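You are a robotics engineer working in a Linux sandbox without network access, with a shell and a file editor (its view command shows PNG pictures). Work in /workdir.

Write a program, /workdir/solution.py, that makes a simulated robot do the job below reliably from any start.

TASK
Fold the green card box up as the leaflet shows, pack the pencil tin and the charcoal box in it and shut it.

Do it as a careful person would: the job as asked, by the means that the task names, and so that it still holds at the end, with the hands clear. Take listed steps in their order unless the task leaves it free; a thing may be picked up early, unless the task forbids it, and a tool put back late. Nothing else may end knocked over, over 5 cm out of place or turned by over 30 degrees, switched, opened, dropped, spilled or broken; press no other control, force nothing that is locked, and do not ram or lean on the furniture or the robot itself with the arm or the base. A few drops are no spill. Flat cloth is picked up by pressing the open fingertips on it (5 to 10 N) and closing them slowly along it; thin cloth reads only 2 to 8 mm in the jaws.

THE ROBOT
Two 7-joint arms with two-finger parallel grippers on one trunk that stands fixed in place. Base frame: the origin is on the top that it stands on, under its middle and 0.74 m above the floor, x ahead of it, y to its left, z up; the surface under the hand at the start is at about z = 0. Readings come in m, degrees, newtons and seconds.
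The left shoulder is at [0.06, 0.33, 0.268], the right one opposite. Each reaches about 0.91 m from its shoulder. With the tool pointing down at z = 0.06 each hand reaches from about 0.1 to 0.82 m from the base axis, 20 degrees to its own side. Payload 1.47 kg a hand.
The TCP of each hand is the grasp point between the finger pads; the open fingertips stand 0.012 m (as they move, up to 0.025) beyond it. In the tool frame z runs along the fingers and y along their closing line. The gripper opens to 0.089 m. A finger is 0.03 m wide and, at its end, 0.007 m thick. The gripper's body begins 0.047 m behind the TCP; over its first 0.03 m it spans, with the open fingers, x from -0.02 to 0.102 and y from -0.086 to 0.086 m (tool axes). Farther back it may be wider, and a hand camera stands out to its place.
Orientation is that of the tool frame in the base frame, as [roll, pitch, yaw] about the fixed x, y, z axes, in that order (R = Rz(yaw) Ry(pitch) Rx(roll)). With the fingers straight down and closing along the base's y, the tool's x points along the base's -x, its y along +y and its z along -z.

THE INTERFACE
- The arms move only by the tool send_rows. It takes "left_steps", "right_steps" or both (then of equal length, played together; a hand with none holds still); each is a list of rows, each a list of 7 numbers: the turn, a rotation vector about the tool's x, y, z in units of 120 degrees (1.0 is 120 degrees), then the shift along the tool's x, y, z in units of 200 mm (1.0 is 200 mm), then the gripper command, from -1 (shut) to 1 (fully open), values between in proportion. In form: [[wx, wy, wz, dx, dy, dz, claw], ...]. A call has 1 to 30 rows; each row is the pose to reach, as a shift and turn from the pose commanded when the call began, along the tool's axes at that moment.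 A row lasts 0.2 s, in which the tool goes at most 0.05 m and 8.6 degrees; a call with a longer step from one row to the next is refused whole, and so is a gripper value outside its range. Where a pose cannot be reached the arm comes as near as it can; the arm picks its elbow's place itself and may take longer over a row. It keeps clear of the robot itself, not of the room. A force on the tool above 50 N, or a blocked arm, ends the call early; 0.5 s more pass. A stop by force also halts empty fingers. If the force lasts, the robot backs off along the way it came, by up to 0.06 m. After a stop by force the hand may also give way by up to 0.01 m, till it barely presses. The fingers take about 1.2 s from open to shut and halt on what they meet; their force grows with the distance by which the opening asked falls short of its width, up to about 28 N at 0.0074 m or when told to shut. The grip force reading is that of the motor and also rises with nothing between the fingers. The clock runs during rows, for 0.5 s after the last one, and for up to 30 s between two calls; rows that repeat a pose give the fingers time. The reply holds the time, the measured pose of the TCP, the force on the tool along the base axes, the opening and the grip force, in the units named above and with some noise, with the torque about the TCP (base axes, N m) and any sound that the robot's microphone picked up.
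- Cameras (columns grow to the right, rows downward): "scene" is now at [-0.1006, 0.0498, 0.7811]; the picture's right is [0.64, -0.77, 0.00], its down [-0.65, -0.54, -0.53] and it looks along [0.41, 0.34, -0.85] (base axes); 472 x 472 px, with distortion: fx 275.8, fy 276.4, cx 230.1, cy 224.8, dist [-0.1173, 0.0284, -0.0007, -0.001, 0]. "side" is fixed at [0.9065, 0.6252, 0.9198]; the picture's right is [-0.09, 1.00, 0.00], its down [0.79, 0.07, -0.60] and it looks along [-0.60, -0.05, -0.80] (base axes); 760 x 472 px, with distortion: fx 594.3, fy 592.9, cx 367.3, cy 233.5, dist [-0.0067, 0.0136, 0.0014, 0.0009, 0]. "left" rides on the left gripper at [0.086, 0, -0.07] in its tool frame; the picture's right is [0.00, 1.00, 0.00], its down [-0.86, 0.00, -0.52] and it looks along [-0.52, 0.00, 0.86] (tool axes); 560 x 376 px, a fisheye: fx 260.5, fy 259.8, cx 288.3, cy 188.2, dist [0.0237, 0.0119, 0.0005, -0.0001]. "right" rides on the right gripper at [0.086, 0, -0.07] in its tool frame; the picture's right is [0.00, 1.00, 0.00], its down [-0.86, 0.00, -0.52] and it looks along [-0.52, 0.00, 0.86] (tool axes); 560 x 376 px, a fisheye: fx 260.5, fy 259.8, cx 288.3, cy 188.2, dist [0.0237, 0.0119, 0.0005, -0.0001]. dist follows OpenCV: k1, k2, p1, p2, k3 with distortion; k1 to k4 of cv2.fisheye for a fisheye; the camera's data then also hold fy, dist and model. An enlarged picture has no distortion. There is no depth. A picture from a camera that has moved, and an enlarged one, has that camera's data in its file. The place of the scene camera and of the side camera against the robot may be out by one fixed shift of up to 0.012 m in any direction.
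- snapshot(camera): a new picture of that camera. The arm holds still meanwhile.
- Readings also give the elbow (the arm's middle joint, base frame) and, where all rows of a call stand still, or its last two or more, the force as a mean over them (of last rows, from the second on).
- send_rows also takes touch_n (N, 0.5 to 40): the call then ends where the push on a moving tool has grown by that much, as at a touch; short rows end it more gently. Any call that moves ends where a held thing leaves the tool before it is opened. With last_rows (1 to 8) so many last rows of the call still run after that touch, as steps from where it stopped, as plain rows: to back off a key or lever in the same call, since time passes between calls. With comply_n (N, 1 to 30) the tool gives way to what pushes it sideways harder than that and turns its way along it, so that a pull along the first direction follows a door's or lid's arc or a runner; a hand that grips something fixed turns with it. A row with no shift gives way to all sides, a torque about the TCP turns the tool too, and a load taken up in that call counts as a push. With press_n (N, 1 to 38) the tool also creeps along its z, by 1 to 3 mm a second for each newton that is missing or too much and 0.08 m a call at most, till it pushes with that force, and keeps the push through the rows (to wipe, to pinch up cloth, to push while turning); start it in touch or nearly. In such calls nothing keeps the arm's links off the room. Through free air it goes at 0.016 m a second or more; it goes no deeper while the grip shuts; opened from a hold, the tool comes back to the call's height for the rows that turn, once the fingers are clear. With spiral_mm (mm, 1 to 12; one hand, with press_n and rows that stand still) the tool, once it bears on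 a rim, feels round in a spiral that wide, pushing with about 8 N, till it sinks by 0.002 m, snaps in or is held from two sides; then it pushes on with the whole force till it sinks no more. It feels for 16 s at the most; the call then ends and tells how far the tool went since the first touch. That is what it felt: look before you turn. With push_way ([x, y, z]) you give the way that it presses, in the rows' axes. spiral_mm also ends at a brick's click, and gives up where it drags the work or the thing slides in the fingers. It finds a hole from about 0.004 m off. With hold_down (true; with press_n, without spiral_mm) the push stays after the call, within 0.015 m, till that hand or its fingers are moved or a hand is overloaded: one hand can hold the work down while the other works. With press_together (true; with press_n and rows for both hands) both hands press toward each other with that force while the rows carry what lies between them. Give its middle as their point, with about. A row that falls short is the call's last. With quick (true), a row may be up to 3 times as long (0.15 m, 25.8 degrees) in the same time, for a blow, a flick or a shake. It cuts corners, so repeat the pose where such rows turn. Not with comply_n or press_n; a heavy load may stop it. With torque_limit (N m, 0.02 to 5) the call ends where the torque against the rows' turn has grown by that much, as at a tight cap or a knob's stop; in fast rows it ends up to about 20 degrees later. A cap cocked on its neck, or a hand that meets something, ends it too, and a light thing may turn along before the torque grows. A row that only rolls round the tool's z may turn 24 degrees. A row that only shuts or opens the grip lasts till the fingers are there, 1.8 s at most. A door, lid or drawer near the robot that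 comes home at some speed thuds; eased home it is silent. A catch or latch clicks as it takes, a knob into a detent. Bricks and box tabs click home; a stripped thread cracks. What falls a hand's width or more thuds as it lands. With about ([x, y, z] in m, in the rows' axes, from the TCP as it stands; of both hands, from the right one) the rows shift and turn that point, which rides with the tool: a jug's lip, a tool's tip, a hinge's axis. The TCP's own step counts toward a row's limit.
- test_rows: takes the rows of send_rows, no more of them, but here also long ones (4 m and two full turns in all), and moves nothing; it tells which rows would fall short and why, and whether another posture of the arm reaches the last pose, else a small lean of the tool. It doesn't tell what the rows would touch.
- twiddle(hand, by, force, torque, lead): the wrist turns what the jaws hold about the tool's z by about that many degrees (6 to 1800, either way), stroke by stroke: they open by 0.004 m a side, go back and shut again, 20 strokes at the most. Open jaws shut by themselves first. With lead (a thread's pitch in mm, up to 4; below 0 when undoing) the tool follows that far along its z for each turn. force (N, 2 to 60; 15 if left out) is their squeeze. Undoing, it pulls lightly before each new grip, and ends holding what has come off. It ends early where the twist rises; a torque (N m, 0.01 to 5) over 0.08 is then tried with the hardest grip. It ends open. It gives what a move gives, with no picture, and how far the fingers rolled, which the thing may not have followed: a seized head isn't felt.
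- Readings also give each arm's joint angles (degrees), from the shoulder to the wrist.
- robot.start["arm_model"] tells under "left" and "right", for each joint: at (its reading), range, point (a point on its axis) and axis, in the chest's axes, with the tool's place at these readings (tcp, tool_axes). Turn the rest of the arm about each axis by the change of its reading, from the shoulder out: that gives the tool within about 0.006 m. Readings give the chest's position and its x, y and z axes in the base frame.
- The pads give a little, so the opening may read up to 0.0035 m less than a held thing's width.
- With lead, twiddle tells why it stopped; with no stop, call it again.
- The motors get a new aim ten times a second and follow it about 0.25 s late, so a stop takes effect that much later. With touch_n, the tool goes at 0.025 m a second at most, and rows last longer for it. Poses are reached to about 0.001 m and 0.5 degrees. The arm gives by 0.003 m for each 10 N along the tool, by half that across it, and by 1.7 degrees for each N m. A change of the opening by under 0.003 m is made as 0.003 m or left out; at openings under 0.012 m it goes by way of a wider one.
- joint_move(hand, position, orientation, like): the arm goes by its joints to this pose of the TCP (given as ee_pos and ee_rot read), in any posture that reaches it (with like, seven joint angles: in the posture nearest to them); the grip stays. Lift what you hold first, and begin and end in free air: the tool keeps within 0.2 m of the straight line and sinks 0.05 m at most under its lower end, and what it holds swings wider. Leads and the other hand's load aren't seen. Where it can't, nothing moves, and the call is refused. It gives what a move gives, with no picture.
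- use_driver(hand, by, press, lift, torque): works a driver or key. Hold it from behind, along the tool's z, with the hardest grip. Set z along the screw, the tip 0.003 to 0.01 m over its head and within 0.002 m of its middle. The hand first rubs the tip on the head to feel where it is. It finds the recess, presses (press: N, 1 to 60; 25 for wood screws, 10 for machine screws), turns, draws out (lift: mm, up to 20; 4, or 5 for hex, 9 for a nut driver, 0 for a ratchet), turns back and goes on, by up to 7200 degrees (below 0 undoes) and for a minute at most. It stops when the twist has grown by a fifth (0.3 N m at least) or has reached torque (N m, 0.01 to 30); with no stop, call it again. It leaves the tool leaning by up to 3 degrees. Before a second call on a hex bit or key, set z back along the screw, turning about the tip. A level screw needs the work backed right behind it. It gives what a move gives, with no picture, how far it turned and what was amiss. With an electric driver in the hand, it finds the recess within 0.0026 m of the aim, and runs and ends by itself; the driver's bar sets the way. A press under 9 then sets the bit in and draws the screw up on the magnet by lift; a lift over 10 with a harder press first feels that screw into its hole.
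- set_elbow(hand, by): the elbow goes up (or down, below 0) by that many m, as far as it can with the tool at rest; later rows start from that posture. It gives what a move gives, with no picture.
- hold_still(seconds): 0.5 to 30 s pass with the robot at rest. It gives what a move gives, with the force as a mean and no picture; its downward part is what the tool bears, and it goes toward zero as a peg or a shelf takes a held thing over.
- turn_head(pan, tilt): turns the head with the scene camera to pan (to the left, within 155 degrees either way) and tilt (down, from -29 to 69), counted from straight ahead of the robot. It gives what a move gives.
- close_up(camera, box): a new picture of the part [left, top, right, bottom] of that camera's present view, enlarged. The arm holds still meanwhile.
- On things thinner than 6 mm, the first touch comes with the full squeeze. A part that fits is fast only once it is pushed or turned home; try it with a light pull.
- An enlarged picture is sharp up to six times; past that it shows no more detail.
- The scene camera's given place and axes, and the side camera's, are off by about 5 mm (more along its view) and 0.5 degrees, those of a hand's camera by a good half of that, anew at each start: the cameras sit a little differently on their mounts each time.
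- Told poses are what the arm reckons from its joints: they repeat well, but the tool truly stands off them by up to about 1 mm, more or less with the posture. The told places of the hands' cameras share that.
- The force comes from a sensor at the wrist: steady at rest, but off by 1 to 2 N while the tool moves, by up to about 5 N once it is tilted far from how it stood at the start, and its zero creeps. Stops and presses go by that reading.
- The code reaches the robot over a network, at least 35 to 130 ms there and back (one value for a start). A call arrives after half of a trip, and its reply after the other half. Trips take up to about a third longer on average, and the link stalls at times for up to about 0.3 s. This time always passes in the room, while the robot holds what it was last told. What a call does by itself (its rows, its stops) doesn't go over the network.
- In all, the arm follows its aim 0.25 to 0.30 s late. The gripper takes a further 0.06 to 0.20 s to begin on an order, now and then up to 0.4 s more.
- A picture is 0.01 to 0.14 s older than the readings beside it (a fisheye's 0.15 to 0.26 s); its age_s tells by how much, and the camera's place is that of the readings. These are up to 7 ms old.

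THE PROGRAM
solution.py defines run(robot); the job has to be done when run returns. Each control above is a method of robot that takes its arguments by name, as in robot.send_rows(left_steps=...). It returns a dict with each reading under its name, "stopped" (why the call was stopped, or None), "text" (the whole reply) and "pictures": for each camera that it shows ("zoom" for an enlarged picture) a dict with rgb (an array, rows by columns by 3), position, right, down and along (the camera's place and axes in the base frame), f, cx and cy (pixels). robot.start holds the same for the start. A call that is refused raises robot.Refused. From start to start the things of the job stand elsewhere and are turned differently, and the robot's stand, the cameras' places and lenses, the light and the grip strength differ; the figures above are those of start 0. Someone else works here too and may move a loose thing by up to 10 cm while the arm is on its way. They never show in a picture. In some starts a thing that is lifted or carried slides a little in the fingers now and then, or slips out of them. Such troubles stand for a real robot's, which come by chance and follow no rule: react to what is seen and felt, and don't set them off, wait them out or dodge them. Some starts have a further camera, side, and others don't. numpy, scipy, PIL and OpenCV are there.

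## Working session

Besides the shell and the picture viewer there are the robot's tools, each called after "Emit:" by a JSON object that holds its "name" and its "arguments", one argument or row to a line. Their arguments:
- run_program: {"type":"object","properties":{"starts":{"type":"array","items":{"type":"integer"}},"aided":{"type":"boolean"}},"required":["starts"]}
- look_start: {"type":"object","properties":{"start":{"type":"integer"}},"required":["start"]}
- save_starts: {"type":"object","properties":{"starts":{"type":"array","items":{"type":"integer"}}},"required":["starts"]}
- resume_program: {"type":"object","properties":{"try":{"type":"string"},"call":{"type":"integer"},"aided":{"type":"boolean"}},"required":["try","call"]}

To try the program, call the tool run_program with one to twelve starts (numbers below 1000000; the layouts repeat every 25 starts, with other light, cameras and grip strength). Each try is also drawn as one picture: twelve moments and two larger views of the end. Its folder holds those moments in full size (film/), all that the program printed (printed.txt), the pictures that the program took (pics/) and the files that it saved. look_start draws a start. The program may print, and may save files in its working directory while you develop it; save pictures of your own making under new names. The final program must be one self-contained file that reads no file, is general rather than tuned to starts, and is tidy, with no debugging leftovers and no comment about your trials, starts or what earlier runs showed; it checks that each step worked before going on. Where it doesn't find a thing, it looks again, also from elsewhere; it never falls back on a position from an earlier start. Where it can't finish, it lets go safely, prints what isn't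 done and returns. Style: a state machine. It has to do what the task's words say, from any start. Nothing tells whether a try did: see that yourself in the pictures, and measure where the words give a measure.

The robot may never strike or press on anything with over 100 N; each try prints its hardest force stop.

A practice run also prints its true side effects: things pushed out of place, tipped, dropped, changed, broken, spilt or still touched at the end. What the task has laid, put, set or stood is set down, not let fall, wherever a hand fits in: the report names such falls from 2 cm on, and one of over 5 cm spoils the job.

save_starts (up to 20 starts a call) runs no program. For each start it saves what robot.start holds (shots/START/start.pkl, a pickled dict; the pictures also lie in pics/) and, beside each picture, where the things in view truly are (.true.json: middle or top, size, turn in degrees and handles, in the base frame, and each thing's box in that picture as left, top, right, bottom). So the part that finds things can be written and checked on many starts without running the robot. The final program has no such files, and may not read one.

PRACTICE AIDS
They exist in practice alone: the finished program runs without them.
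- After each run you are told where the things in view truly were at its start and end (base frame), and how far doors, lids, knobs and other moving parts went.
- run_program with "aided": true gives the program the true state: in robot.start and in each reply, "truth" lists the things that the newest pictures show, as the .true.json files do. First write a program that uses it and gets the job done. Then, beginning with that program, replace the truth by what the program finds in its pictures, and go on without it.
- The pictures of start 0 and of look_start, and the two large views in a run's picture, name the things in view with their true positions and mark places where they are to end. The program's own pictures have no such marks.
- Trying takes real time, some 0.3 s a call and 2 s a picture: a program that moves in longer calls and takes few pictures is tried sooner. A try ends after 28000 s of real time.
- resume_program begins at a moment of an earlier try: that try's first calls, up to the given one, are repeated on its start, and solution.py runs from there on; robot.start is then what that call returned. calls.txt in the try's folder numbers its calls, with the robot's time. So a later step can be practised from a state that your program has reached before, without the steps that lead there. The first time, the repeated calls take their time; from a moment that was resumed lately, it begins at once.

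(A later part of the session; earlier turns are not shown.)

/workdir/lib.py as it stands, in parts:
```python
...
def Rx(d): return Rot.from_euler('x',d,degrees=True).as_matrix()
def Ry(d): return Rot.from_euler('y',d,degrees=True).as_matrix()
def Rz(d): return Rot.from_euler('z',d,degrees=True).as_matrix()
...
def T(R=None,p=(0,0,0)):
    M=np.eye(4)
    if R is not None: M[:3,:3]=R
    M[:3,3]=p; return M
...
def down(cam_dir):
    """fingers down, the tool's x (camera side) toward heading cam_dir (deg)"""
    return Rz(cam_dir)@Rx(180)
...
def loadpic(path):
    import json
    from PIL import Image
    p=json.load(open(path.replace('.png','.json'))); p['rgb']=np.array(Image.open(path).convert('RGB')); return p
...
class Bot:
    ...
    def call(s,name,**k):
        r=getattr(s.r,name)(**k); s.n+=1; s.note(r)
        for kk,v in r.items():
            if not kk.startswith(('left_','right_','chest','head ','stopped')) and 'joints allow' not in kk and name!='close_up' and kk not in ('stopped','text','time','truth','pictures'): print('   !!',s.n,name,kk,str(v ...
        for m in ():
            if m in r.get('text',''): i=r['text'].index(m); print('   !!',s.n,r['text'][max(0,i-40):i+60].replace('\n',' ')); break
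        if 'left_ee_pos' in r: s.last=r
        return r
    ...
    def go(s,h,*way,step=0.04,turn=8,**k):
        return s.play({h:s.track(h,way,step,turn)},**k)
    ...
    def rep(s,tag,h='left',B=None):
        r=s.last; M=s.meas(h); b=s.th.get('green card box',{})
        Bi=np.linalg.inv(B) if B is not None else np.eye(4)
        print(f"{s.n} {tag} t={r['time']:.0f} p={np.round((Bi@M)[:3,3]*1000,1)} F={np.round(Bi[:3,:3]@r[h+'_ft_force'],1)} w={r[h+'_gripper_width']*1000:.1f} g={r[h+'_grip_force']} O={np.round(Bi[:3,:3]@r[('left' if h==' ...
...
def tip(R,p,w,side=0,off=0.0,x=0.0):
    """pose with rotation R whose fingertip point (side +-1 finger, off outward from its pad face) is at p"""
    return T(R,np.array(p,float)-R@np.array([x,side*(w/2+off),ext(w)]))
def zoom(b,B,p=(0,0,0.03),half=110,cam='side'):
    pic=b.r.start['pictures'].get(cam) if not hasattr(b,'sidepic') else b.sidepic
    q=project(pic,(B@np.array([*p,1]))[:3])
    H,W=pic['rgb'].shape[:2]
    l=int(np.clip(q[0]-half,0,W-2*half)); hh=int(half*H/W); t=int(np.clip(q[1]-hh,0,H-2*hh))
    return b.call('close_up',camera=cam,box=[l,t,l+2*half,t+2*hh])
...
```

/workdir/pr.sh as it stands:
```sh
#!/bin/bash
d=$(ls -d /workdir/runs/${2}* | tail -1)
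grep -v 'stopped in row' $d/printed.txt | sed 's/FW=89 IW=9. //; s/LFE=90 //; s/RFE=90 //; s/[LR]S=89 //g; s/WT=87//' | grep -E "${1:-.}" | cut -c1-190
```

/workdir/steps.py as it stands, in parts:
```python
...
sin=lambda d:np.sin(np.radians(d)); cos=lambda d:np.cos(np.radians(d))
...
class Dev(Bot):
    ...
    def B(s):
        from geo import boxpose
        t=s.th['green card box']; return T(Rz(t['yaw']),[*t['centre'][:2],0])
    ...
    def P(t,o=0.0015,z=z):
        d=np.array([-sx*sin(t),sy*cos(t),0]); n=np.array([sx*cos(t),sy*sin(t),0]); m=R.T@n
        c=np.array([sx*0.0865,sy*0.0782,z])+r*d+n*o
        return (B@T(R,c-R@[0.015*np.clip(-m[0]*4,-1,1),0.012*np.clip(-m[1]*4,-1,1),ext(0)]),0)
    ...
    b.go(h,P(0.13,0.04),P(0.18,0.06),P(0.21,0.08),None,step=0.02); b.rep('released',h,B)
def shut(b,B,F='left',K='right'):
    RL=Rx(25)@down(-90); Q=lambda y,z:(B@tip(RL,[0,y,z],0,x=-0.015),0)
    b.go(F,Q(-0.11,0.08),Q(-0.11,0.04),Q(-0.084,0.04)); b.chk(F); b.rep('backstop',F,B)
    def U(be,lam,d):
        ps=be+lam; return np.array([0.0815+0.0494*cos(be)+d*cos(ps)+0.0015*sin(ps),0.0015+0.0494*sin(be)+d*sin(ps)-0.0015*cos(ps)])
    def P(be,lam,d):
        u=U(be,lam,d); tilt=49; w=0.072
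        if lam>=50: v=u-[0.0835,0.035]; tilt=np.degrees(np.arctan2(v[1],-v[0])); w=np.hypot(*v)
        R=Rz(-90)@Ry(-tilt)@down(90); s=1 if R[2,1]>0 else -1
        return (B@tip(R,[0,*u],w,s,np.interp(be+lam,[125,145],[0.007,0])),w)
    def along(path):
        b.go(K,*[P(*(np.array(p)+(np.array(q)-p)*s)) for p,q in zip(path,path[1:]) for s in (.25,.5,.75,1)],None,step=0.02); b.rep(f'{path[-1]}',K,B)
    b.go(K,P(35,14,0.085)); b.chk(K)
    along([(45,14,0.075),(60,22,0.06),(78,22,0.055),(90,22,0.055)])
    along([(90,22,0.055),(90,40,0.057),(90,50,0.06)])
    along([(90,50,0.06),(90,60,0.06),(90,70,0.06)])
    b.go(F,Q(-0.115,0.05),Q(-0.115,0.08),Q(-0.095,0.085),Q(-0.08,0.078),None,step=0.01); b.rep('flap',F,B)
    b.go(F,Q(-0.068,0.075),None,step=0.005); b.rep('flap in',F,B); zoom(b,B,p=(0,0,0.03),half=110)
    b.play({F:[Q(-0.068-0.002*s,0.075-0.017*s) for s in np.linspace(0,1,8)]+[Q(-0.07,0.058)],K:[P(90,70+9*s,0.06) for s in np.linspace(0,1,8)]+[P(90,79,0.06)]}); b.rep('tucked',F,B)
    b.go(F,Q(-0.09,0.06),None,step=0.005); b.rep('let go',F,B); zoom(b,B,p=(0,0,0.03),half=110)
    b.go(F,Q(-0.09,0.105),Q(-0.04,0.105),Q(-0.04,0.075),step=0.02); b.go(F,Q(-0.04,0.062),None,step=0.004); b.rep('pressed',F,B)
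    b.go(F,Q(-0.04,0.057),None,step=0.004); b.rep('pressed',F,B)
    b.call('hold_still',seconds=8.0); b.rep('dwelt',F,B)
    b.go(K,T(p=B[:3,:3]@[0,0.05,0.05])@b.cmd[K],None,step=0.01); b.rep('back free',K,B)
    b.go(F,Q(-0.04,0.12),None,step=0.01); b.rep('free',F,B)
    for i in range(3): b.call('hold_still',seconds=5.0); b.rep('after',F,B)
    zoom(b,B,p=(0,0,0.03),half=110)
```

Emit:
{"name": "resume_program", "arguments": {
  "try": "052_start10",
  "call": 163,
  "aided": true
}}

```text
start 10: the program ran to its end; ended at 460 s after 33 calls; force stops 0; side effects: kit box lid is still touched; picture: runs/053_start10/film.png
truly, at the start (base frame, m): green card box middle [0.368, 0.472, 0.002], turned 168.0 degrees; pencil tin middle [0.614, 0.692, 0.009], turned -17.0 degrees; green card box inside top [0.368, 0.47, 0.003], turned 168.0 degrees; charcoal box middle [0.121, 0.204, 0.009], turned -1.0 degrees; green card box lid flap middle [0.303, 0.175, 0.002], turned to 0.0 degrees (shut 90.0, open 0.0); green card box left lid wing middle [0.422, 0.244, 0.002], turned to 0.0 degrees (shut 90.0, open 0.0); green card box front wall middle [0.391, 0.575, 0.002], turned to -0.0 degrees (shut 90.0, open 0.0); green card box wall top middle [0.397, 0.603, 0.002], turned to -0.0 degrees (shut 90.0, open 0.0); green card box right front ear middle [0.282, 0.6, 0.002], turned to -0.0 degrees (shut 90.0, open 0.0); green card box right side middle [0.259, 0.495, 0.002], turned to 0.0 degrees (shut 90.0, open 0.0); green card box inner wall middle [0.402, 0.629, 0.002], turned to 0.0 degrees (shut 90.0, open 0.0); green card box left front ear middle [0.499, 0.553, 0.002], turned to -0.0 degrees (shut 90.0, open 0.0); green card box left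 side middle [0.477, 0.448, 0.002], turned to 0.0 degrees (shut 90.0, open 0.0); green card box lid middle [0.324, 0.269, 0.002], turned to 0.0 degrees (shut 90.0, open 0.0); green card box back wall middle [0.345, 0.368, 0.002], turned to -0.0 degrees (shut 90.0, open 0.0); green card box leaflet middle [0.694, 0.276, 0.133], turned -121.0 degrees
truly, at the end (base frame, m): green card box middle [0.387, 0.475, 0.002], turned 165.0 degrees; pencil tin middle [0.614, 0.692, 0.009], turned -17.0 degrees; green card box inside top [0.387, 0.473, 0.003], turned 165.0 degrees; charcoal box middle [0.121, 0.204, 0.009], turned -1.0 degrees; green card box lid middle [0.368, 0.401, 0.118], turned to 44.6 degrees (shut 90.0, open 0.0); green card box wall top middle [0.408, 0.551, 0.051], turned to 86.2 degrees (shut 90.0, open 0.0); green card box back wall middle [0.363, 0.386, 0.024], turned to 65.2 degrees (shut 90.0, open 0.0); green card box lid flap middle [0.38, 0.446, 0.19], turned to 71.4 degrees (shut 90.0, open 0.0); green card box right lid wing middle [0.294, 0.441, 0.115], turned to 91.4 degrees (shut 90.0, open 0.0); green card box inner wall middle [0.407, 0.547, 0.027], turned to 92.9 degrees (shut 90.0, open 0.0); green card box front wall middle [0.409, 0.554, 0.026], turned to 89.4 degrees (shut 90.0, open 0.0); green card box right back ear middle [0.309, 0.414, 0.026], turned to 87.7 degrees (shut 90.0, open 0.0); green card box left back ear middle [0.424, 0.383, 0.026], turned to 87.8 degrees (shut 90.0, open 0.0); green card box right front ear middle [0.352, 0.566, 0.026], turned to 89.6 degrees (shut 90.0, open 0.0); green card box right side middle [0.304, 0.498, 0.026], turned to 89.3 degrees (shut 90.0, open 0.0); green card box left side middle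 [0.471, 0.452, 0.026], turned to 89.3 degrees (shut 90.0, open 0.0)
truly, parts that move: green card box lid flap turns from 90 (shut) to 0 (open) degrees: 0 at the start, 0 to 120.2 on the way, 71.4 at the end; green card box left lid wing turns from 90 (shut) to 0 (open) degrees: 0 at the start, 0 to 92.4 on the way, 92.3 at the end; green card box front wall turns from 90 (shut) to 0 (open) degrees: -0 at the start, -0 to 90.5 on the way, 89.4 at the end; green card box wall top turns from 90 (shut) to 0 (open) degrees: -0 at the start, -0 to 86.7 on the way, 86.2 at the end; green card box right front ear turns from 90 (shut) to 0 (open) degrees: -0 at the start, -0 to 90 on the way, 89.6 at the end; green card box right side turns from 90 (shut) to 0 (open) degrees: 0 at the start, 0 to 89.4 on the way, 89.3 at the end; green card box inner wall turns from 90 (shut) to 0 (open) degrees: 0 at the start, 0 to 94.3 on the way, 92.9 at the end; green card box left front ear turns from 90 (shut) to 0 (open) degrees: -0 at the start, -0 to 90 on the way, 89.6 at the end
 box=[384, 467, 2],165.0,0 | BW=70 L=23 LF=58 
9 back (0.085, 0.04) t=388 p=[  0.2 104.   56.4] F=[ 0.2  2.8 -0.3] w=0.0 g=21.9 O=[ 1 -2  1] box=[384, 466, 2],165.0,0 | BW=90 L=19 LF=58 
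10 dwelt t=397 p=[  0.1 104.1  56.5] F=[ 0.3  2.7 -0.3] w=0.0 g=22.7 O=[ 0 -2  0] box=[384, 465, 2],165.0,0 | BW=90 L=19 LF=58 
11 released t=399 p=[  0.5 228.9  96.1] F=[ 0.4 -0.1 -0.5] w=0.0 g=22.3 O=[0 0 1] box=[384, 465, 2],165.0,0 | BW=45 L=17 LF=58 
CALL 12
13 backstop t=405 p=[   1.1 -108.7   55.7] F=[ 0.3 -0.   0. ] w=0.0 g=21.9 O=[0 0 0] box=[384, 465, 2],165.0,0 | BW=45 L=17 LF=58 
15 (90, 22, 0.055) t=410 p=[ -0.  104.   82.9] F=[ 0.3  1.2 -0.2] w=72.0 g=0.1 O=[ 0 -1  0] box=[384, 466, 2],165.0,0 | BW=87 L=25 LF=58 
16 (90, 50, 0.06) t=412 p=[-0.1 74.6 74.6] F=[0.3 2.7 0.4] w=72.4 g=0.2 O=[ 0 -2  0] box=[385, 466, 2],165.0,0 | BW=90 L=45 LF=58 
17 (90, 70, 0.06) t=415 p=[-0.3 64.7 71.4] F=[0.6 1.8 1. ] w=69.9 g=0.5 O=[ 0 -1  0] box=[385, 466, 2],165.0,0 | BW=90 L=66 LF=58 
18 flap t=418 p=[   0.6 -104.4   93.6] F=[ 0.4 -2.  -0.2] w=0.0 g=21.9 O=[0 2 3] box=[387, 471, 2],165.0,0 | BW=90 L=62 LF=84 
19 flap in t=419 p=[  0.4 -92.4  90.7] F=[-0.  -2.3  0.2] w=0.0 g=21.5 O=[0 2 4] box=[387, 471, 2],165.0,0 | BW=90 L=61 LF=101 
21 tucked t=422 p=[  0.8 -95.6  74.9] F=[ 0.9 -1.9  2.4] w=0.0 g=21.9 O=[0 2 7] box=[387, 471, 2],165.0,0 | BW=90 L=67 LF=101 
22 let go t=424 p=[   0.6 -115.1   75.1] F=[ 0.3 -1.7  0.3] w=0.0 g=21.4 O=[0 2 5] box=[387, 471, 2],165.0,0 | BW=90 L=70 LF=72 
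25 pressed t=428 p=[  0.3 -64.2  77.6] F=[ 0.5 -1.7 -0.4] w=0.0 g=21.7 O=[0 3 2] box=[387, 472, 2],165.0,0 | BW=84 L=63 LF=118 
26 pressed t=430 p=[  0.8 -65.   73.4] F=[ 0.3 -2.  -0.1] w=0.0 g=22.1 O=[0 3 2] box=[387, 472, 2],165.0,0 | BW=85 L=64 LF=119 
27 dwelt t=438 p=[  0.5 -64.5  73. ] F=[ 0.9 -1.6 -0.2] w=0.0 g=22.3 O=[0 3 2] box=[387, 472, 2],165.0,0 | BW=86 L=63 LF=120 
28 back free t=440 p=[  0.2 111.4 117.4] F=[ 0.3  0.1 -0.4] w=66.9 g=0.0 O=[0 0 0] box=[387, 474, 2],165.0,0 | BW=83 L=59 LF=90 
29 free t=443 p=[  0.4 -64.2 136.3] F=[ 0.2  0.1 -0.1] w=0.0 g=20.9 O=[0 0 0] box=[387, 475, 2],165.0,0 | BW=65 L=45 LF=71 
30 after t=448 p=[  0.4 -64.1 136.1] F=[ 0.1  0.2 -0.3] w=0.0 g=21.2 O=[0 0 0] box=[387, 475, 2],165.0,0 | BW=65 L=45 LF=71 
31 after t=454 p=[  0.4 -64.1 136.1] F=[0.1 0.2 0. ] w=0.0 g=20.4 O=[0 0 0] box=[387, 475, 2],165.0,0 | BW=65 L=45 LF=71 
32 after t=459 p=[  0.4 -64.1 136.1] F=[ 0.1  0.4 -0.2] w=0.0 g=21.2 O=[0 0 0] box=[387, 475, 2],165.0,0 | BW=65 L=45 LF=71
```

```bash
cd /workdir && ./pr.sh | head -16
```

```text
3 under t=375 p=[  0.2 287.4  30.9] F=[ 0.3  4.3 -0.7] w=0.0 g=22.5 O=[ 0 -4  0] box=[385, 468, 86],165.0,1 | LF=82 RBE=85 
4 lowered t=377 p=[  0.  -78.6  54.8] F=[-0.8 -0.7  1.3] w=9.7 g=28.3 O=[ 0  1 -1] box=[384, 465, 2],165.0,1 | L=8 LF=64 RBE=85 
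5 back (0.245, 0.085) t=380 p=[  0.4 263.5 101.9] F=[ 0.6  1.3 -1.3] w=0.0 g=22.0 O=[ 0 -1  1] box=[384, 465, 4],165.0,1 | L=13 LF=59 RBE=85 
6 back (0.165, 0.135) t=382 p=[ -0.3 183.8 151.4] F=[ 0.6  1.1 -0.9] w=0.0 g=22.4 O=[ 0 -1  2] box=[384, 465, 3],165.0,1 | BW=53 L=10 LF=58 RBE=85 
7 back (0.135, 0.03) t=385 p=[ -0.4 153.4  46.4] F=[ 0.  1. -1.] w=0.0 g=22.9 O=[0 0 1] box=[384, 465, 2],165.0,0 | BW=40 L=29 LF=58 
8 back (0.1, 0.038) t=387 p=[  0.1 118.8  55.2] F=[-0.1  3.5  0.5] w=0.0 g=22.7 O=[ 0 -3  0] box=[384, 467, 2],165.0,0 | BW=70 L=23 LF=58 
9 back (0.085, 0.04) t=388 p=[  0.2 104.   56.4] F=[ 0.2  2.8 -0.3] w=0.0 g=21.9 O=[ 1 -2  1] box=[384, 466, 2],165.0,0 | BW=90 L=19 LF=58 
10 dwelt t=397 p=[  0.1 104.1  56.5] F=[ 0.3  2.7 -0.3] w=0.0 g=22.7 O=[ 0 -2  0] box=[384, 465, 2],165.0,0 | BW=90 L=19 LF=58 
11 released t=399 p=[  0.5 228.9  96.1] F=[ 0.4 -0.1 -0.5] w=0.0 g=22.3 O=[0 0 1] box=[384, 465, 2],165.0,0 | BW=45 L=17 LF=58 
CALL 12
13 backstop t=405 p=[   1.1 -108.7   55.7] F=[ 0.3 -0.   0. ] w=0.0 g=21.9 O=[0 0 0] box=[384, 465, 2],165.0,0 | BW=45 L=17 LF=58 
15 (90, 22, 0.055) t=410 p=[ -0.  104.   82.9] F=[ 0.3  1.2 -0.2] w=72.0 g=0.1 O=[ 0 -1  0] box=[384, 466, 2],165.0,0 | BW=87 L=25 LF=58 
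16 (90, 50, 0.06) t=412 p=[-0.1 74.6 74.6] F=[0.3 2.7 0.4] w=72.4 g=0.2 O=[ 0 -2  0] box=[385, 466, 2],165.0,0 | BW=90 L=45 LF=58 
17 (90, 70, 0.06) t=415 p=[-0.3 64.7 71.4] F=[0.6 1.8 1. ] w=69.9 g=0.5 O=[ 0 -1  0] box=[385, 466, 2],165.0,0 | BW=90 L=66 LF=58 
18 flap t=418 p=[   0.6 -104.4   93.6] F=[ 0.4 -2.  -0.2] w=0.0 g=21.9 O=[0 2 3] box=[387, 471, 2],165.0,0 | BW=90 L=62 LF=84 
19 flap in t=419 p=[  0.4 -92.4  90.7] F=[-0.  -2.3  0.2] w=0.0 g=21.5 O=[0 2 4] box=[387, 471, 2],165.0,0 | BW=90 L=61 LF=101 
```

```bash
cd /workdir && python3 - <<'E'
s=open('steps.py').read()
i=s.index("    along([(90,50,0.06),(90,60,0.06),(90,70,0.06)])"); j=s.index("    b.call('hold_still',seconds=8.0); b.rep('dwelt',F,B)")
s=s[:i]+'''    along([(90,50,0.06),(90,60,0.06),(90,75,0.062)])
    V=lambda y,z:(B@tip(Rx(3)@down(-90),[0,y,z],0,x=-0.015),0)
    b.go(F,Q(-0.115,0.05),V(-0.125,0.09),None); b.rep('ready',F,B)
    b.go(F,V(-0.105,0.085),V(-0.085,0.06),V(-0.073,0.057),None,step=0.008); b.rep('flap in',F,B); zoom(b,B,p=(0,0,0.03),half=110)
    along([(90,75,0.062),(90,85,0.064)]); along([(90,85,0.064),(90,92,0.064)])
    b.go(F,V(-0.095,0.06),None,step=0.005); b.rep('let go',F,B); zoom(b,B,p=(0,0,0.03),half=110)
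    b.go(F,Q(-0.095,0.105),Q(-0.04,0.105),Q(-0.04,0.08),step=0.02); b.go(F,Q(-0.04,0.066),None,step=0.004); b.rep('pressed',F,B)
    b.go(F,Q(-0.04,0.062),None,step=0.004); b.rep('pressed',F,B)
'''+s[j:]
open('steps.py','w').write(s)
E
cat > solution.py <<'E'
import sys; sys.path.insert(0,'/workdir')
from steps import *
def run(robot):
    b=Dev(robot); h='left'; b.sidepic=loadpic('/workdir/shots/10/pics/000_side.png')
    shut(b,b.B())
E
```

```text
(no output)
```

Emit:
{"name": "resume_program", "arguments": {
  "try": "053_start10",
  "call": 175,
  "aided": true
}}

```text
start 10: the program ran to its end; ended at 460 s after 23 calls; force stops 0; side effects: kit box lid is still touched; kit box flap is still touched; picture: runs/054_start10/film.png
truly, at the start (base frame, m): green card box middle [0.368, 0.472, 0.002], turned 168.0 degrees; pencil tin middle [0.614, 0.692, 0.009], turned -17.0 degrees; green card box inside top [0.368, 0.47, 0.003], turned 168.0 degrees; charcoal box middle [0.121, 0.204, 0.009], turned -1.0 degrees; green card box lid flap middle [0.303, 0.175, 0.002], turned to 0.0 degrees (shut 90.0, open 0.0); green card box left lid wing middle [0.422, 0.244, 0.002], turned to 0.0 degrees (shut 90.0, open 0.0); green card box front wall middle [0.391, 0.575, 0.002], turned to -0.0 degrees (shut 90.0, open 0.0); green card box wall top middle [0.397, 0.603, 0.002], turned to -0.0 degrees (shut 90.0, open 0.0); green card box right front ear middle [0.282, 0.6, 0.002], turned to -0.0 degrees (shut 90.0, open 0.0); green card box right side middle [0.259, 0.495, 0.002], turned to 0.0 degrees (shut 90.0, open 0.0); green card box inner wall middle [0.402, 0.629, 0.002], turned to 0.0 degrees (shut 90.0, open 0.0); green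 card box left front ear middle [0.499, 0.553, 0.002], turned to -0.0 degrees (shut 90.0, open 0.0); green card box left side middle [0.477, 0.448, 0.002], turned to 0.0 degrees (shut 90.0, open 0.0); green card box lid middle [0.324, 0.269, 0.002], turned to 0.0 degrees (shut 90.0, open 0.0); green card box back wall middle [0.345, 0.368, 0.002], turned to -0.0 degrees (shut 90.0, open 0.0); green card box leaflet middle [0.694, 0.276, 0.133], turned -121.0 degrees
truly, at the end (base frame, m): green card box middle [0.387, 0.475, 0.002], turned 165.0 degrees; pencil tin middle [0.614, 0.692, 0.009], turned -17.0 degrees; green card box inside top [0.387, 0.474, 0.003], turned 165.0 degrees; charcoal box middle [0.121, 0.204, 0.009], turned -1.0 degrees; green card box lid flap middle [0.407, 0.549, 0.107], turned to 20.4 degrees (shut 90.0, open 0.0); green card box wall top middle [0.408, 0.551, 0.051], turned to 86.8 degrees (shut 90.0, open 0.0); green card box lid middle [0.384, 0.461, 0.079], turned to 73.3 degrees (shut 90.0, open 0.0); green card box back wall middle [0.366, 0.394, 0.026], turned to 85.1 degrees (shut 90.0, open 0.0); green card box right back ear middle [0.31, 0.415, 0.026], turned to 89.2 degrees (shut 90.0, open 0.0); green card box inner wall middle [0.407, 0.547, 0.027], turned to 92.3 degrees (shut 90.0, open 0.0); green card box left back ear middle [0.424, 0.384, 0.026], turned to 89.2 degrees (shut 90.0, open 0.0); green card box front wall middle [0.408, 0.554, 0.026], turned to 89.4 degrees (shut 90.0, open 0.0); green card box right lid wing middle [0.307, 0.492, 0.062], turned to 91.4 degrees (shut 90.0, open 0.0); green card box left lid wing middle [0.465, 0.45, 0.062], turned to 92.3 degrees (shut 90.0, open 0.0); green card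 box right front ear middle [0.352, 0.566, 0.026], turned to 89.6 degrees (shut 90.0, open 0.0); green card box left front ear middle [0.463, 0.536, 0.026], turned to 89.6 degrees (shut 90.0, open 0.0)
truly, parts that move: green card box lid flap turns from 90 (shut) to 0 (open) degrees: 0 at the start, 0 to 90 on the way, 20.4 at the end; green card box left lid wing turns from 90 (shut) to 0 (open) degrees: 0 at the start, 0 to 92.4 on the way, 92.3 at the end; green card box front wall turns from 90 (shut) to 0 (open) degrees: -0 at the start, -0 to 90.5 on the way, 89.4 at the end; green card box wall top turns from 90 (shut) to 0 (open) degrees: -0 at the start, -0 to 86.9 on the way, 86.8 at the end; green card box right front ear turns from 90 (shut) to 0 (open) degrees: -0 at the start, -0 to 90 on the way, 89.6 at the end; green card box right side turns from 90 (shut) to 0 (open) degrees: 0 at the start, 0 to 89.3 on the way, 89.3 at the end; green card box inner wall turns from 90 (shut) to 0 (open) degrees: 0 at the start, 0 to 94.3 on the way, 92.3 at the end; green card box left front ear turns from 90 (shut) to 0 (open) degrees: -0 at the start, -0 to 90 on the way, 89.6 at the end
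1 backstop t=405 p=[  -0.5 -108.9   55.8] F=[0.1 0.  0.2] w=0.0 g=21.1 O=[0 0 0] box=[384, 465, 2],165.0,0 | BW=45 L=17 LF=58 
3 (90, 22, 0.055) t=410 p=[ -0.1 103.8  81.9] F=[ 0.6  1.2 -0.4] w=72.0 g=0.0 O=[ 0 -1  0] box=[384, 466, 2],165.0,0 | BW=87 L=26 LF=58 
4 (90, 50, 0.06) t=412 p=[-0.5 75.4 74. ] F=[0.8 2.5 0.4] w=72.4 g=0.2 O=[ 0 -2  0] box=[384, 466, 2],165.0,0 | BW=90 L=46 LF=58 
5 (90, 75, 0.062) t=415 p=[-0.3 62.2 68.6] F=[0.6 1.8 1. ] w=69.9 g=0.3 O=[ 0 -2  0] box=[385, 466, 2],165.0,0 | BW=90 L=72 LF=58 
6 ready t=416 p=[  -0.4 -141.3  113.5] F=[ 0.1  0.  -0.1] w=0.0 g=21.0 O=[0 1 1] box=[386, 471, 2],165.0,0 | BW=90 L=72 LF=58 
7 flap in t=419 p=[ -1.  -92.4  82.7] F=[ 0.7 -4.9  3.4] w=0.0 g=21.7 O=[0 4 0] box=[384, 462, 2],165.0,0 | BW=90 L=74 LF=86 
9 (90, 85, 0.064) t=421 p=[ 1.1 54.3 72.6] F=[3.3 7.7 7.9] w=72.8 g=10.4 O=[ 1 -6  3] box=[383, 466, 2],165.0,0 | BW=90 L=74 LF=90 
   !! 10 send_rows right hand out of reach, approached as far as the arm can row 2 (row 2: the arm is stretched; short by 0.003 m and 3.0 degrees)
10 (90, 92, 0.064) t=422 p=[ 0.9 54.2 72.6] F=[3.1 9.7 9. ] w=72.4 g=12.1 O=[ 1 -6  3] box=[383, 466, 2],165.0,0 | BW=90 L=74 LF=90 
12 let go t=425 p=[   0.4 -111.8   84.4] F=[0.2 0.3 0.2] w=0.0 g=21.3 O=[1 1 1] box=[385, 468, 2],165.0,0 | BW=90 L=83 LF=54 
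15 pressed t=429 p=[  0.  -65.   85.1] F=[1.5 0.7 7.2] w=0.0 g=22.1 O=[0 0 0] box=[385, 469, 2],165.0,0 | BW=90 L=88 LF=15 
16 pressed t=430 p=[ -0.1 -64.8  83.1] F=[ 2.7  3.  13.8] w=0.0 g=22.1 O=[0 0 0] box=[385, 469, 2],165.0,0 | BW=90 L=89 LF=3 
17 dwelt t=438 p=[ -0.2 -65.6  83.2] F=[ 2.3  1.9 13. ] w=0.0 g=22.3 O=[0 0 0] box=[385, 469, 2],165.0,0 | BW=90 L=88 LF=3 
18 back free t=441 p=[  0.3 113.  109.1] F=[ 0.3  0.1 -0.4] w=67.6 g=0.1 O=[ 2  2 13] box=[385, 469, 2],165.0,0 | BW=90 L=88 LF=3 
19 free t=443 p=[  0.2 -64.4 136.1] F=[0.2 0.4 0. ] w=0.0 g=22.6 O=[ 0  0 -1] box=[387, 475, 2],165.0,0 | BW=85 L=73 LF=20 
20 after t=448 p=[  0.2 -64.4 136. ] F=[0.2 0.1 0.3] w=0.0 g=21.5 O=[0 0 0] box=[387, 475, 2],165.0,0 | BW=85 L=73 LF=20 
21 after t=454 p=[  0.2 -64.4 136. ] F=[0.3 0.1 0.2] w=0.0 g=21.6 O=[ 0  0 -1] box=[387, 475, 2],165.0,0 | BW=85 L=73 LF=20 
22 after t=460 p=[  0.2 -64.4 136. ] F=[ 0.1 -0.1  0.1] w=0.0 g=21.6 O=[0 0 0] box=[387, 475, 2],165.0,0 | BW=85 L=73 LF=20
```

```bash
cd /workdir && python3 - <<'E'
s=open('steps.py').read()
i=s.index("def shut")
s=s[:i]+'''def shut(b,B,F='left',K='right',cam=180):
    def jaws(U,V):
        """upper fingertip (pad corner) at U, front one at V; (y,z) in the box"""
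        v=np.array(U)-V; w=np.hypot(*v); R=Rx(np.degrees(np.arctan2(v[1],v[0])))@down(cam)
        return (B@tip(R,[0,*U],w,1 if R[1,1]>0 else -1),w)
    stop=lambda y,z:jaws((y+0.007,z+0.007),(y,z))
    b.go(F,stop(-0.12,0.09),stop(-0.12,0.035),stop(-0.091,0.035)); b.chk(F); b.rep('backstop',F,B)
    R=Rz(-90)@Ry(-50)@down(90); P=lambda y,z:(B@tip(R,[0,y,z],0),0)
    def lid(lam,d,n=0.0015): return np.array([0.0815-d*sin(lam)+n*cos(lam),0.0509+d*cos(lam)+n*sin(lam)])
    b.go(K,P(0.18,0.06),P(0.13,0.04),P(0.105,0.04),P(0.088,0.042),None,step=0.015); b.rep('back',K,B)
    b.go(K,P(*lid(10,0.03,0.008)),P(*lid(20,0.06,0.008)),*[P(*lid(a,0.065,0.006)) for a in range(26,70,6)],None,step=0.015); b.rep('lid',K,B)
    def hold(lam,dirn,r):
        Hn=lid(lam,0.1528,0); return jaws(lid(lam,0.135),Hn+r*np.array([cos(dirn),sin(dirn)])+0.0015*np.array([sin(dirn),-cos(dirn)]))
    A=hold(66,205,0.030); up=lambda Pw,y,z:(T(p=B[:3,:3]@[0,y,z])@Pw[0],Pw[1])
    b.go(F,stop(-0.125,0.04),stop(-0.125,0.13),up(A,-0.02,0.045),up(A,0,0.035)); b.go(F,A,None,step=0.01); b.rep('on lid',F,B)
    b.go(K,P(0.05,0.105),P(0.105,0.075),P(0.105,0.04),step=0.02); b.rep('off',K,B); b.go(K,P(0.084,0.04),None,step=0.006); b.rep('behind',K,B)
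    B=B@T(p=[0,-0.004,0])
    b.go(F,*[hold(66,a,r) for a,r in zip(np.linspace(205,266,9),np.linspace(0.030,0.022,9))],None,step=0.008); b.rep('flap in',F,B); zoom(b,B,p=(0,0,0.03),half=110)
    b.go(F,*[hold(a,266,0.022) for a in (69,72,75,78)],None,step=0.006); b.rep('tucked',F,B)
    U=lid(78,0.135)
    b.go(F,*[jaws(U,U-0.03*np.array([cos(a),sin(a)])) for a in (30,15,0,-8)],None); b.rep('let go',F,B); zoom(b,B,p=(0,0,0.03),half=110)
    for lam in (84,90,91.5):
        U=lid(lam,0.135); b.go(F,jaws(U,U-0.012*np.array([1,0])),None,step=0.005); b.rep('pressed',F,B)
    b.call('hold_still',seconds=8.0); b.rep('dwelt',F,B)
    b.go(K,T(p=B[:3,:3]@[0,0.05,0.05])@b.cmd[K],None,step=0.01); b.rep('back free',K,B)
    b.go(F,T(p=[0,0,0.08])@b.cmd[F],None,step=0.01); b.rep('free',F,B)
    for i in range(3): b.call('hold_still',seconds=5.0); b.rep('after',F,B)
    zoom(b,B,p=(0,0,0.03),half=110)
'''
open('steps.py','w').write(s)
E
```

```text
(no output)
```

Emit:
{"name": "resume_program", "arguments": {
  "try": "053_start10",
  "call": 175,
  "aided": true
}}

```text
start 10: the program ran to its end; ended at 462 s after 23 calls; force stops 0; side effects: none; picture: runs/055_start10/film.png
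truly, at the start (base frame, m): green card box middle [0.368, 0.472, 0.002], turned 168.0 degrees; pencil tin middle [0.614, 0.692, 0.009], turned -17.0 degrees; green card box inside top [0.368, 0.47, 0.003], turned 168.0 degrees; charcoal box middle [0.121, 0.204, 0.009], turned -1.0 degrees; green card box lid flap middle [0.303, 0.175, 0.002], turned to 0.0 degrees (shut 90.0, open 0.0); green card box left lid wing middle [0.422, 0.244, 0.002], turned to 0.0 degrees (shut 90.0, open 0.0); green card box front wall middle [0.391, 0.575, 0.002], turned to -0.0 degrees (shut 90.0, open 0.0); green card box wall top middle [0.397, 0.603, 0.002], turned to -0.0 degrees (shut 90.0, open 0.0); green card box right front ear middle [0.282, 0.6, 0.002], turned to -0.0 degrees (shut 90.0, open 0.0); green card box right side middle [0.259, 0.495, 0.002], turned to 0.0 degrees (shut 90.0, open 0.0); green card box inner wall middle [0.402, 0.629, 0.002], turned to 0.0 degrees (shut 90.0, open 0.0); green card box left front ear middle [0.499, 0.553, 0.002], turned to -0.0 degrees (shut 90.0, open 0.0); green card box left side middle [0.477, 0.448, 0.002], turned to 0.0 degrees (shut 90.0, open 0.0); green card box lid middle [0.324, 0.269, 0.002], turned to 0.0 degrees (shut 90.0, open 0.0); green card box back wall middle [0.345, 0.368, 0.002], turned to -0.0 degrees (shut 90.0, open 0.0); green card box leaflet middle [0.694, 0.276, 0.133], turned -121.0 degrees
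truly, at the end (base frame, m): green card box middle [0.395, 0.486, 0.002], turned 164.0 degrees; pencil tin middle [0.614, 0.692, 0.009], turned -17.0 degrees; green card box inside top [0.395, 0.485, 0.003], turned 164.0 degrees; charcoal box middle [0.121, 0.204, 0.009], turned -1.0 degrees; green card box lid middle [0.355, 0.343, 0.106], turned to 17.9 degrees (shut 90.0, open 0.0); green card box back wall middle [0.369, 0.391, 0.019], turned to 46.2 degrees (shut 90.0, open 0.0); green card box right lid wing middle [0.281, 0.38, 0.117], turned to 91.4 degrees (shut 90.0, open 0.0); green card box wall top middle [0.416, 0.562, 0.051], turned to 86.3 degrees (shut 90.0, open 0.0); green card box left lid wing middle [0.438, 0.336, 0.117], turned to 92.3 degrees (shut 90.0, open 0.0); green card box lid flap middle [0.349, 0.319, 0.193], turned to 51.3 degrees (shut 90.0, open 0.0); green card box inner wall middle [0.415, 0.558, 0.027], turned to 92.8 degrees (shut 90.0, open 0.0); green card box right back ear middle [0.317, 0.425, 0.026], turned to 86.0 degrees (shut 90.0, open 0.0); green card box front wall middle [0.417, 0.565, 0.026], turned to 89.4 degrees (shut 90.0, open 0.0); green card box left back ear middle [0.431, 0.393, 0.026], turned to 86.1 degrees (shut 90.0, open 0.0); green card box right front ear middle [0.361, 0.577, 0.027], turned to 89.6 degrees (shut 90.0, open 0.0); green card box left front ear middle [0.472, 0.546, 0.027], turned to 89.6 degrees (shut 90.0, open 0.0)
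truly, parts that move: green card box lid flap turns from 90 (shut) to 0 (open) degrees: 0 at the start, 0 to 58.1 on the way, 51.3 at the end; green card box left lid wing turns from 90 (shut) to 0 (open) degrees: 0 at the start, 0 to 92.3 on the way, 92.3 at the end; green card box front wall turns from 90 (shut) to 0 (open) degrees: -0 at the start, -0 to 90.6 on the way, 89.4 at the end; green card box wall top turns from 90 (shut) to 0 (open) degrees: -0 at the start, -0 to 86.3 on the way, 86.3 at the end; green card box right front ear turns from 90 (shut) to 0 (open) degrees: -0 at the start, -0 to 91 on the way, 89.6 at the end; green card box right side turns from 90 (shut) to 0 (open) degrees: 0 at the start, 0 to 89.3 on the way, 89.1 at the end; green card box inner wall turns from 90 (shut) to 0 (open) degrees: 0 at the start, 0 to 92.8 on the way, 92.8 at the end; green card box left front ear turns from 90 (shut) to 0 (open) degrees: -0 at the start, -0 to 91 on the way, 89.6 at the end
1 backstop t=404 p=[  -0.3 -105.9   55.3] F=[0.1 0.4 0. ] w=10.1 g=0.1 O=[ 0  0 -1] box=[383, 462, 2],165.0,0 | BW=44 L=17 LF=58 
2 back t=407 p=[ -0.2 107.5  57.4] F=[ 0.5  2.4 -0.8] w=0.0 g=22.5 O=[ 0 -2  0] box=[383, 463, 2],165.0,0 | BW=89 L=18 LF=58 
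3 lid t=411 p=[-0.8 54.7 99. ] F=[ 2.3 43.9 11.5] w=0.0 g=22.3 O=[ -2 -42  -4] box=[391, 496, 23],167.0,16 | BW=92 LBE=146 L=18 LF=58 RBE=146 
6 on lid t=417 p=[ -2.3 -80.1 142.6] F=[  1.1 -22.6  16.7] w=48.5 g=13.2 O=[ 1 15  2] box=[399, 515, 43],165.0,31 | BW=91 LBE=102 L=35 LF=51 RBE=102 
7 off t=419 p=[  0.2 143.5  21.2] F=[0.9 0.2 0.4] w=0.0 g=21.8 O=[0 0 0] box=[393, 478, 2],164.0,0 | BW=46 L=18 LF=51 
8 behind t=421 p=[ -0.8 123.1  21.1] F=[0.6 2.9 4.1] w=0.0 g=22.5 O=[0 0 0] box=[395, 486, 2],164.0,0 | BW=48 L=18 LF=51 
9 flap in t=423 p=[  0.7 -65.1 117.5] F=[-0.1  0.2 -0.4] w=25.3 g=0.0 O=[1 3 4] box=[395, 486, 2],164.0,0 | BW=48 L=18 LF=51 
11 tucked t=426 p=[ -0.  -75.4  87.1] F=[ 0.3  0.1 -0.3] w=28.3 g=0.0 O=[1 3 4] box=[395, 486, 2],164.0,0 | BW=48 L=18 LF=51 
12 let go t=428 p=[  0.5 -59.4 105.7] F=[ 0.2  0.3 -0.2] w=28.3 g=0.1 O=[0 1 3] box=[395, 486, 2],164.0,0 | BW=48 L=18 LF=51 
14 pressed t=430 p=[ -0.1 -56.   90.2] F=[-0.4  0.3  0.2] w=12.0 g=0.0 O=[0 2 4] box=[395, 486, 2],164.0,0 | BW=48 L=18 LF=51 
15 pressed t=431 p=[  0.4 -57.2  76.1] F=[0.3 0.1 0.2] w=12.0 g=0.2 O=[1 2 4] box=[395, 486, 2],164.0,0 | BW=48 L=18 LF=51 
16 pressed t=432 p=[  0.  -57.2  73.1] F=[0.  0.2 0.3] w=12.0 g=0.1 O=[0 2 4] box=[395, 486, 2],164.0,0 | BW=48 L=18 LF=51 
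17 dwelt t=441 p=[  0.  -57.2  73.2] F=[-0.2  0.4  0.2] w=12.0 g=0.1 O=[0 2 3] box=[395, 486, 2],164.0,0 | BW=48 L=18 LF=51 
18 back free t=443 p=[ -0.8 172.8  72.7] F=[ 0.4  0.3 -1. ] w=0.0 g=22.7 O=[0 0 0] box=[395, 486, 2],164.0,0 | BW=46 L=18 LF=51 
19 free t=446 p=[  0.2 -57.4 153.3] F=[ 0.1  0.2 -0.1] w=12.0 g=0.1 O=[ 0  0 -1] box=[395, 486, 2],164.0,0 | BW=46 L=18 LF=51 
20 after t=451 p=[  0.2 -57.4 153.1] F=[ 0.   0.2 -0.1] w=12.0 g=0.1 O=[ 0  0 -1] box=[395, 486, 2],164.0,0 | BW=46 L=18 LF=51 
21 after t=457 p=[  0.2 -57.4 153.1] F=[-0.1  0.4 -0.1] w=12.0 g=0.1 O=[ 0  0 -1] box=[395, 486, 2],164.0,0 | BW=46 L=18 LF=51 
22 after t=462 p=[  0.2 -57.5 153.1] F=[0.1 0.4 0. ] w=12.0 g=0.0 O=[ 0  0 -1] box=[395, 486, 2],164.0,0 | BW=46 L=18 LF=51
```

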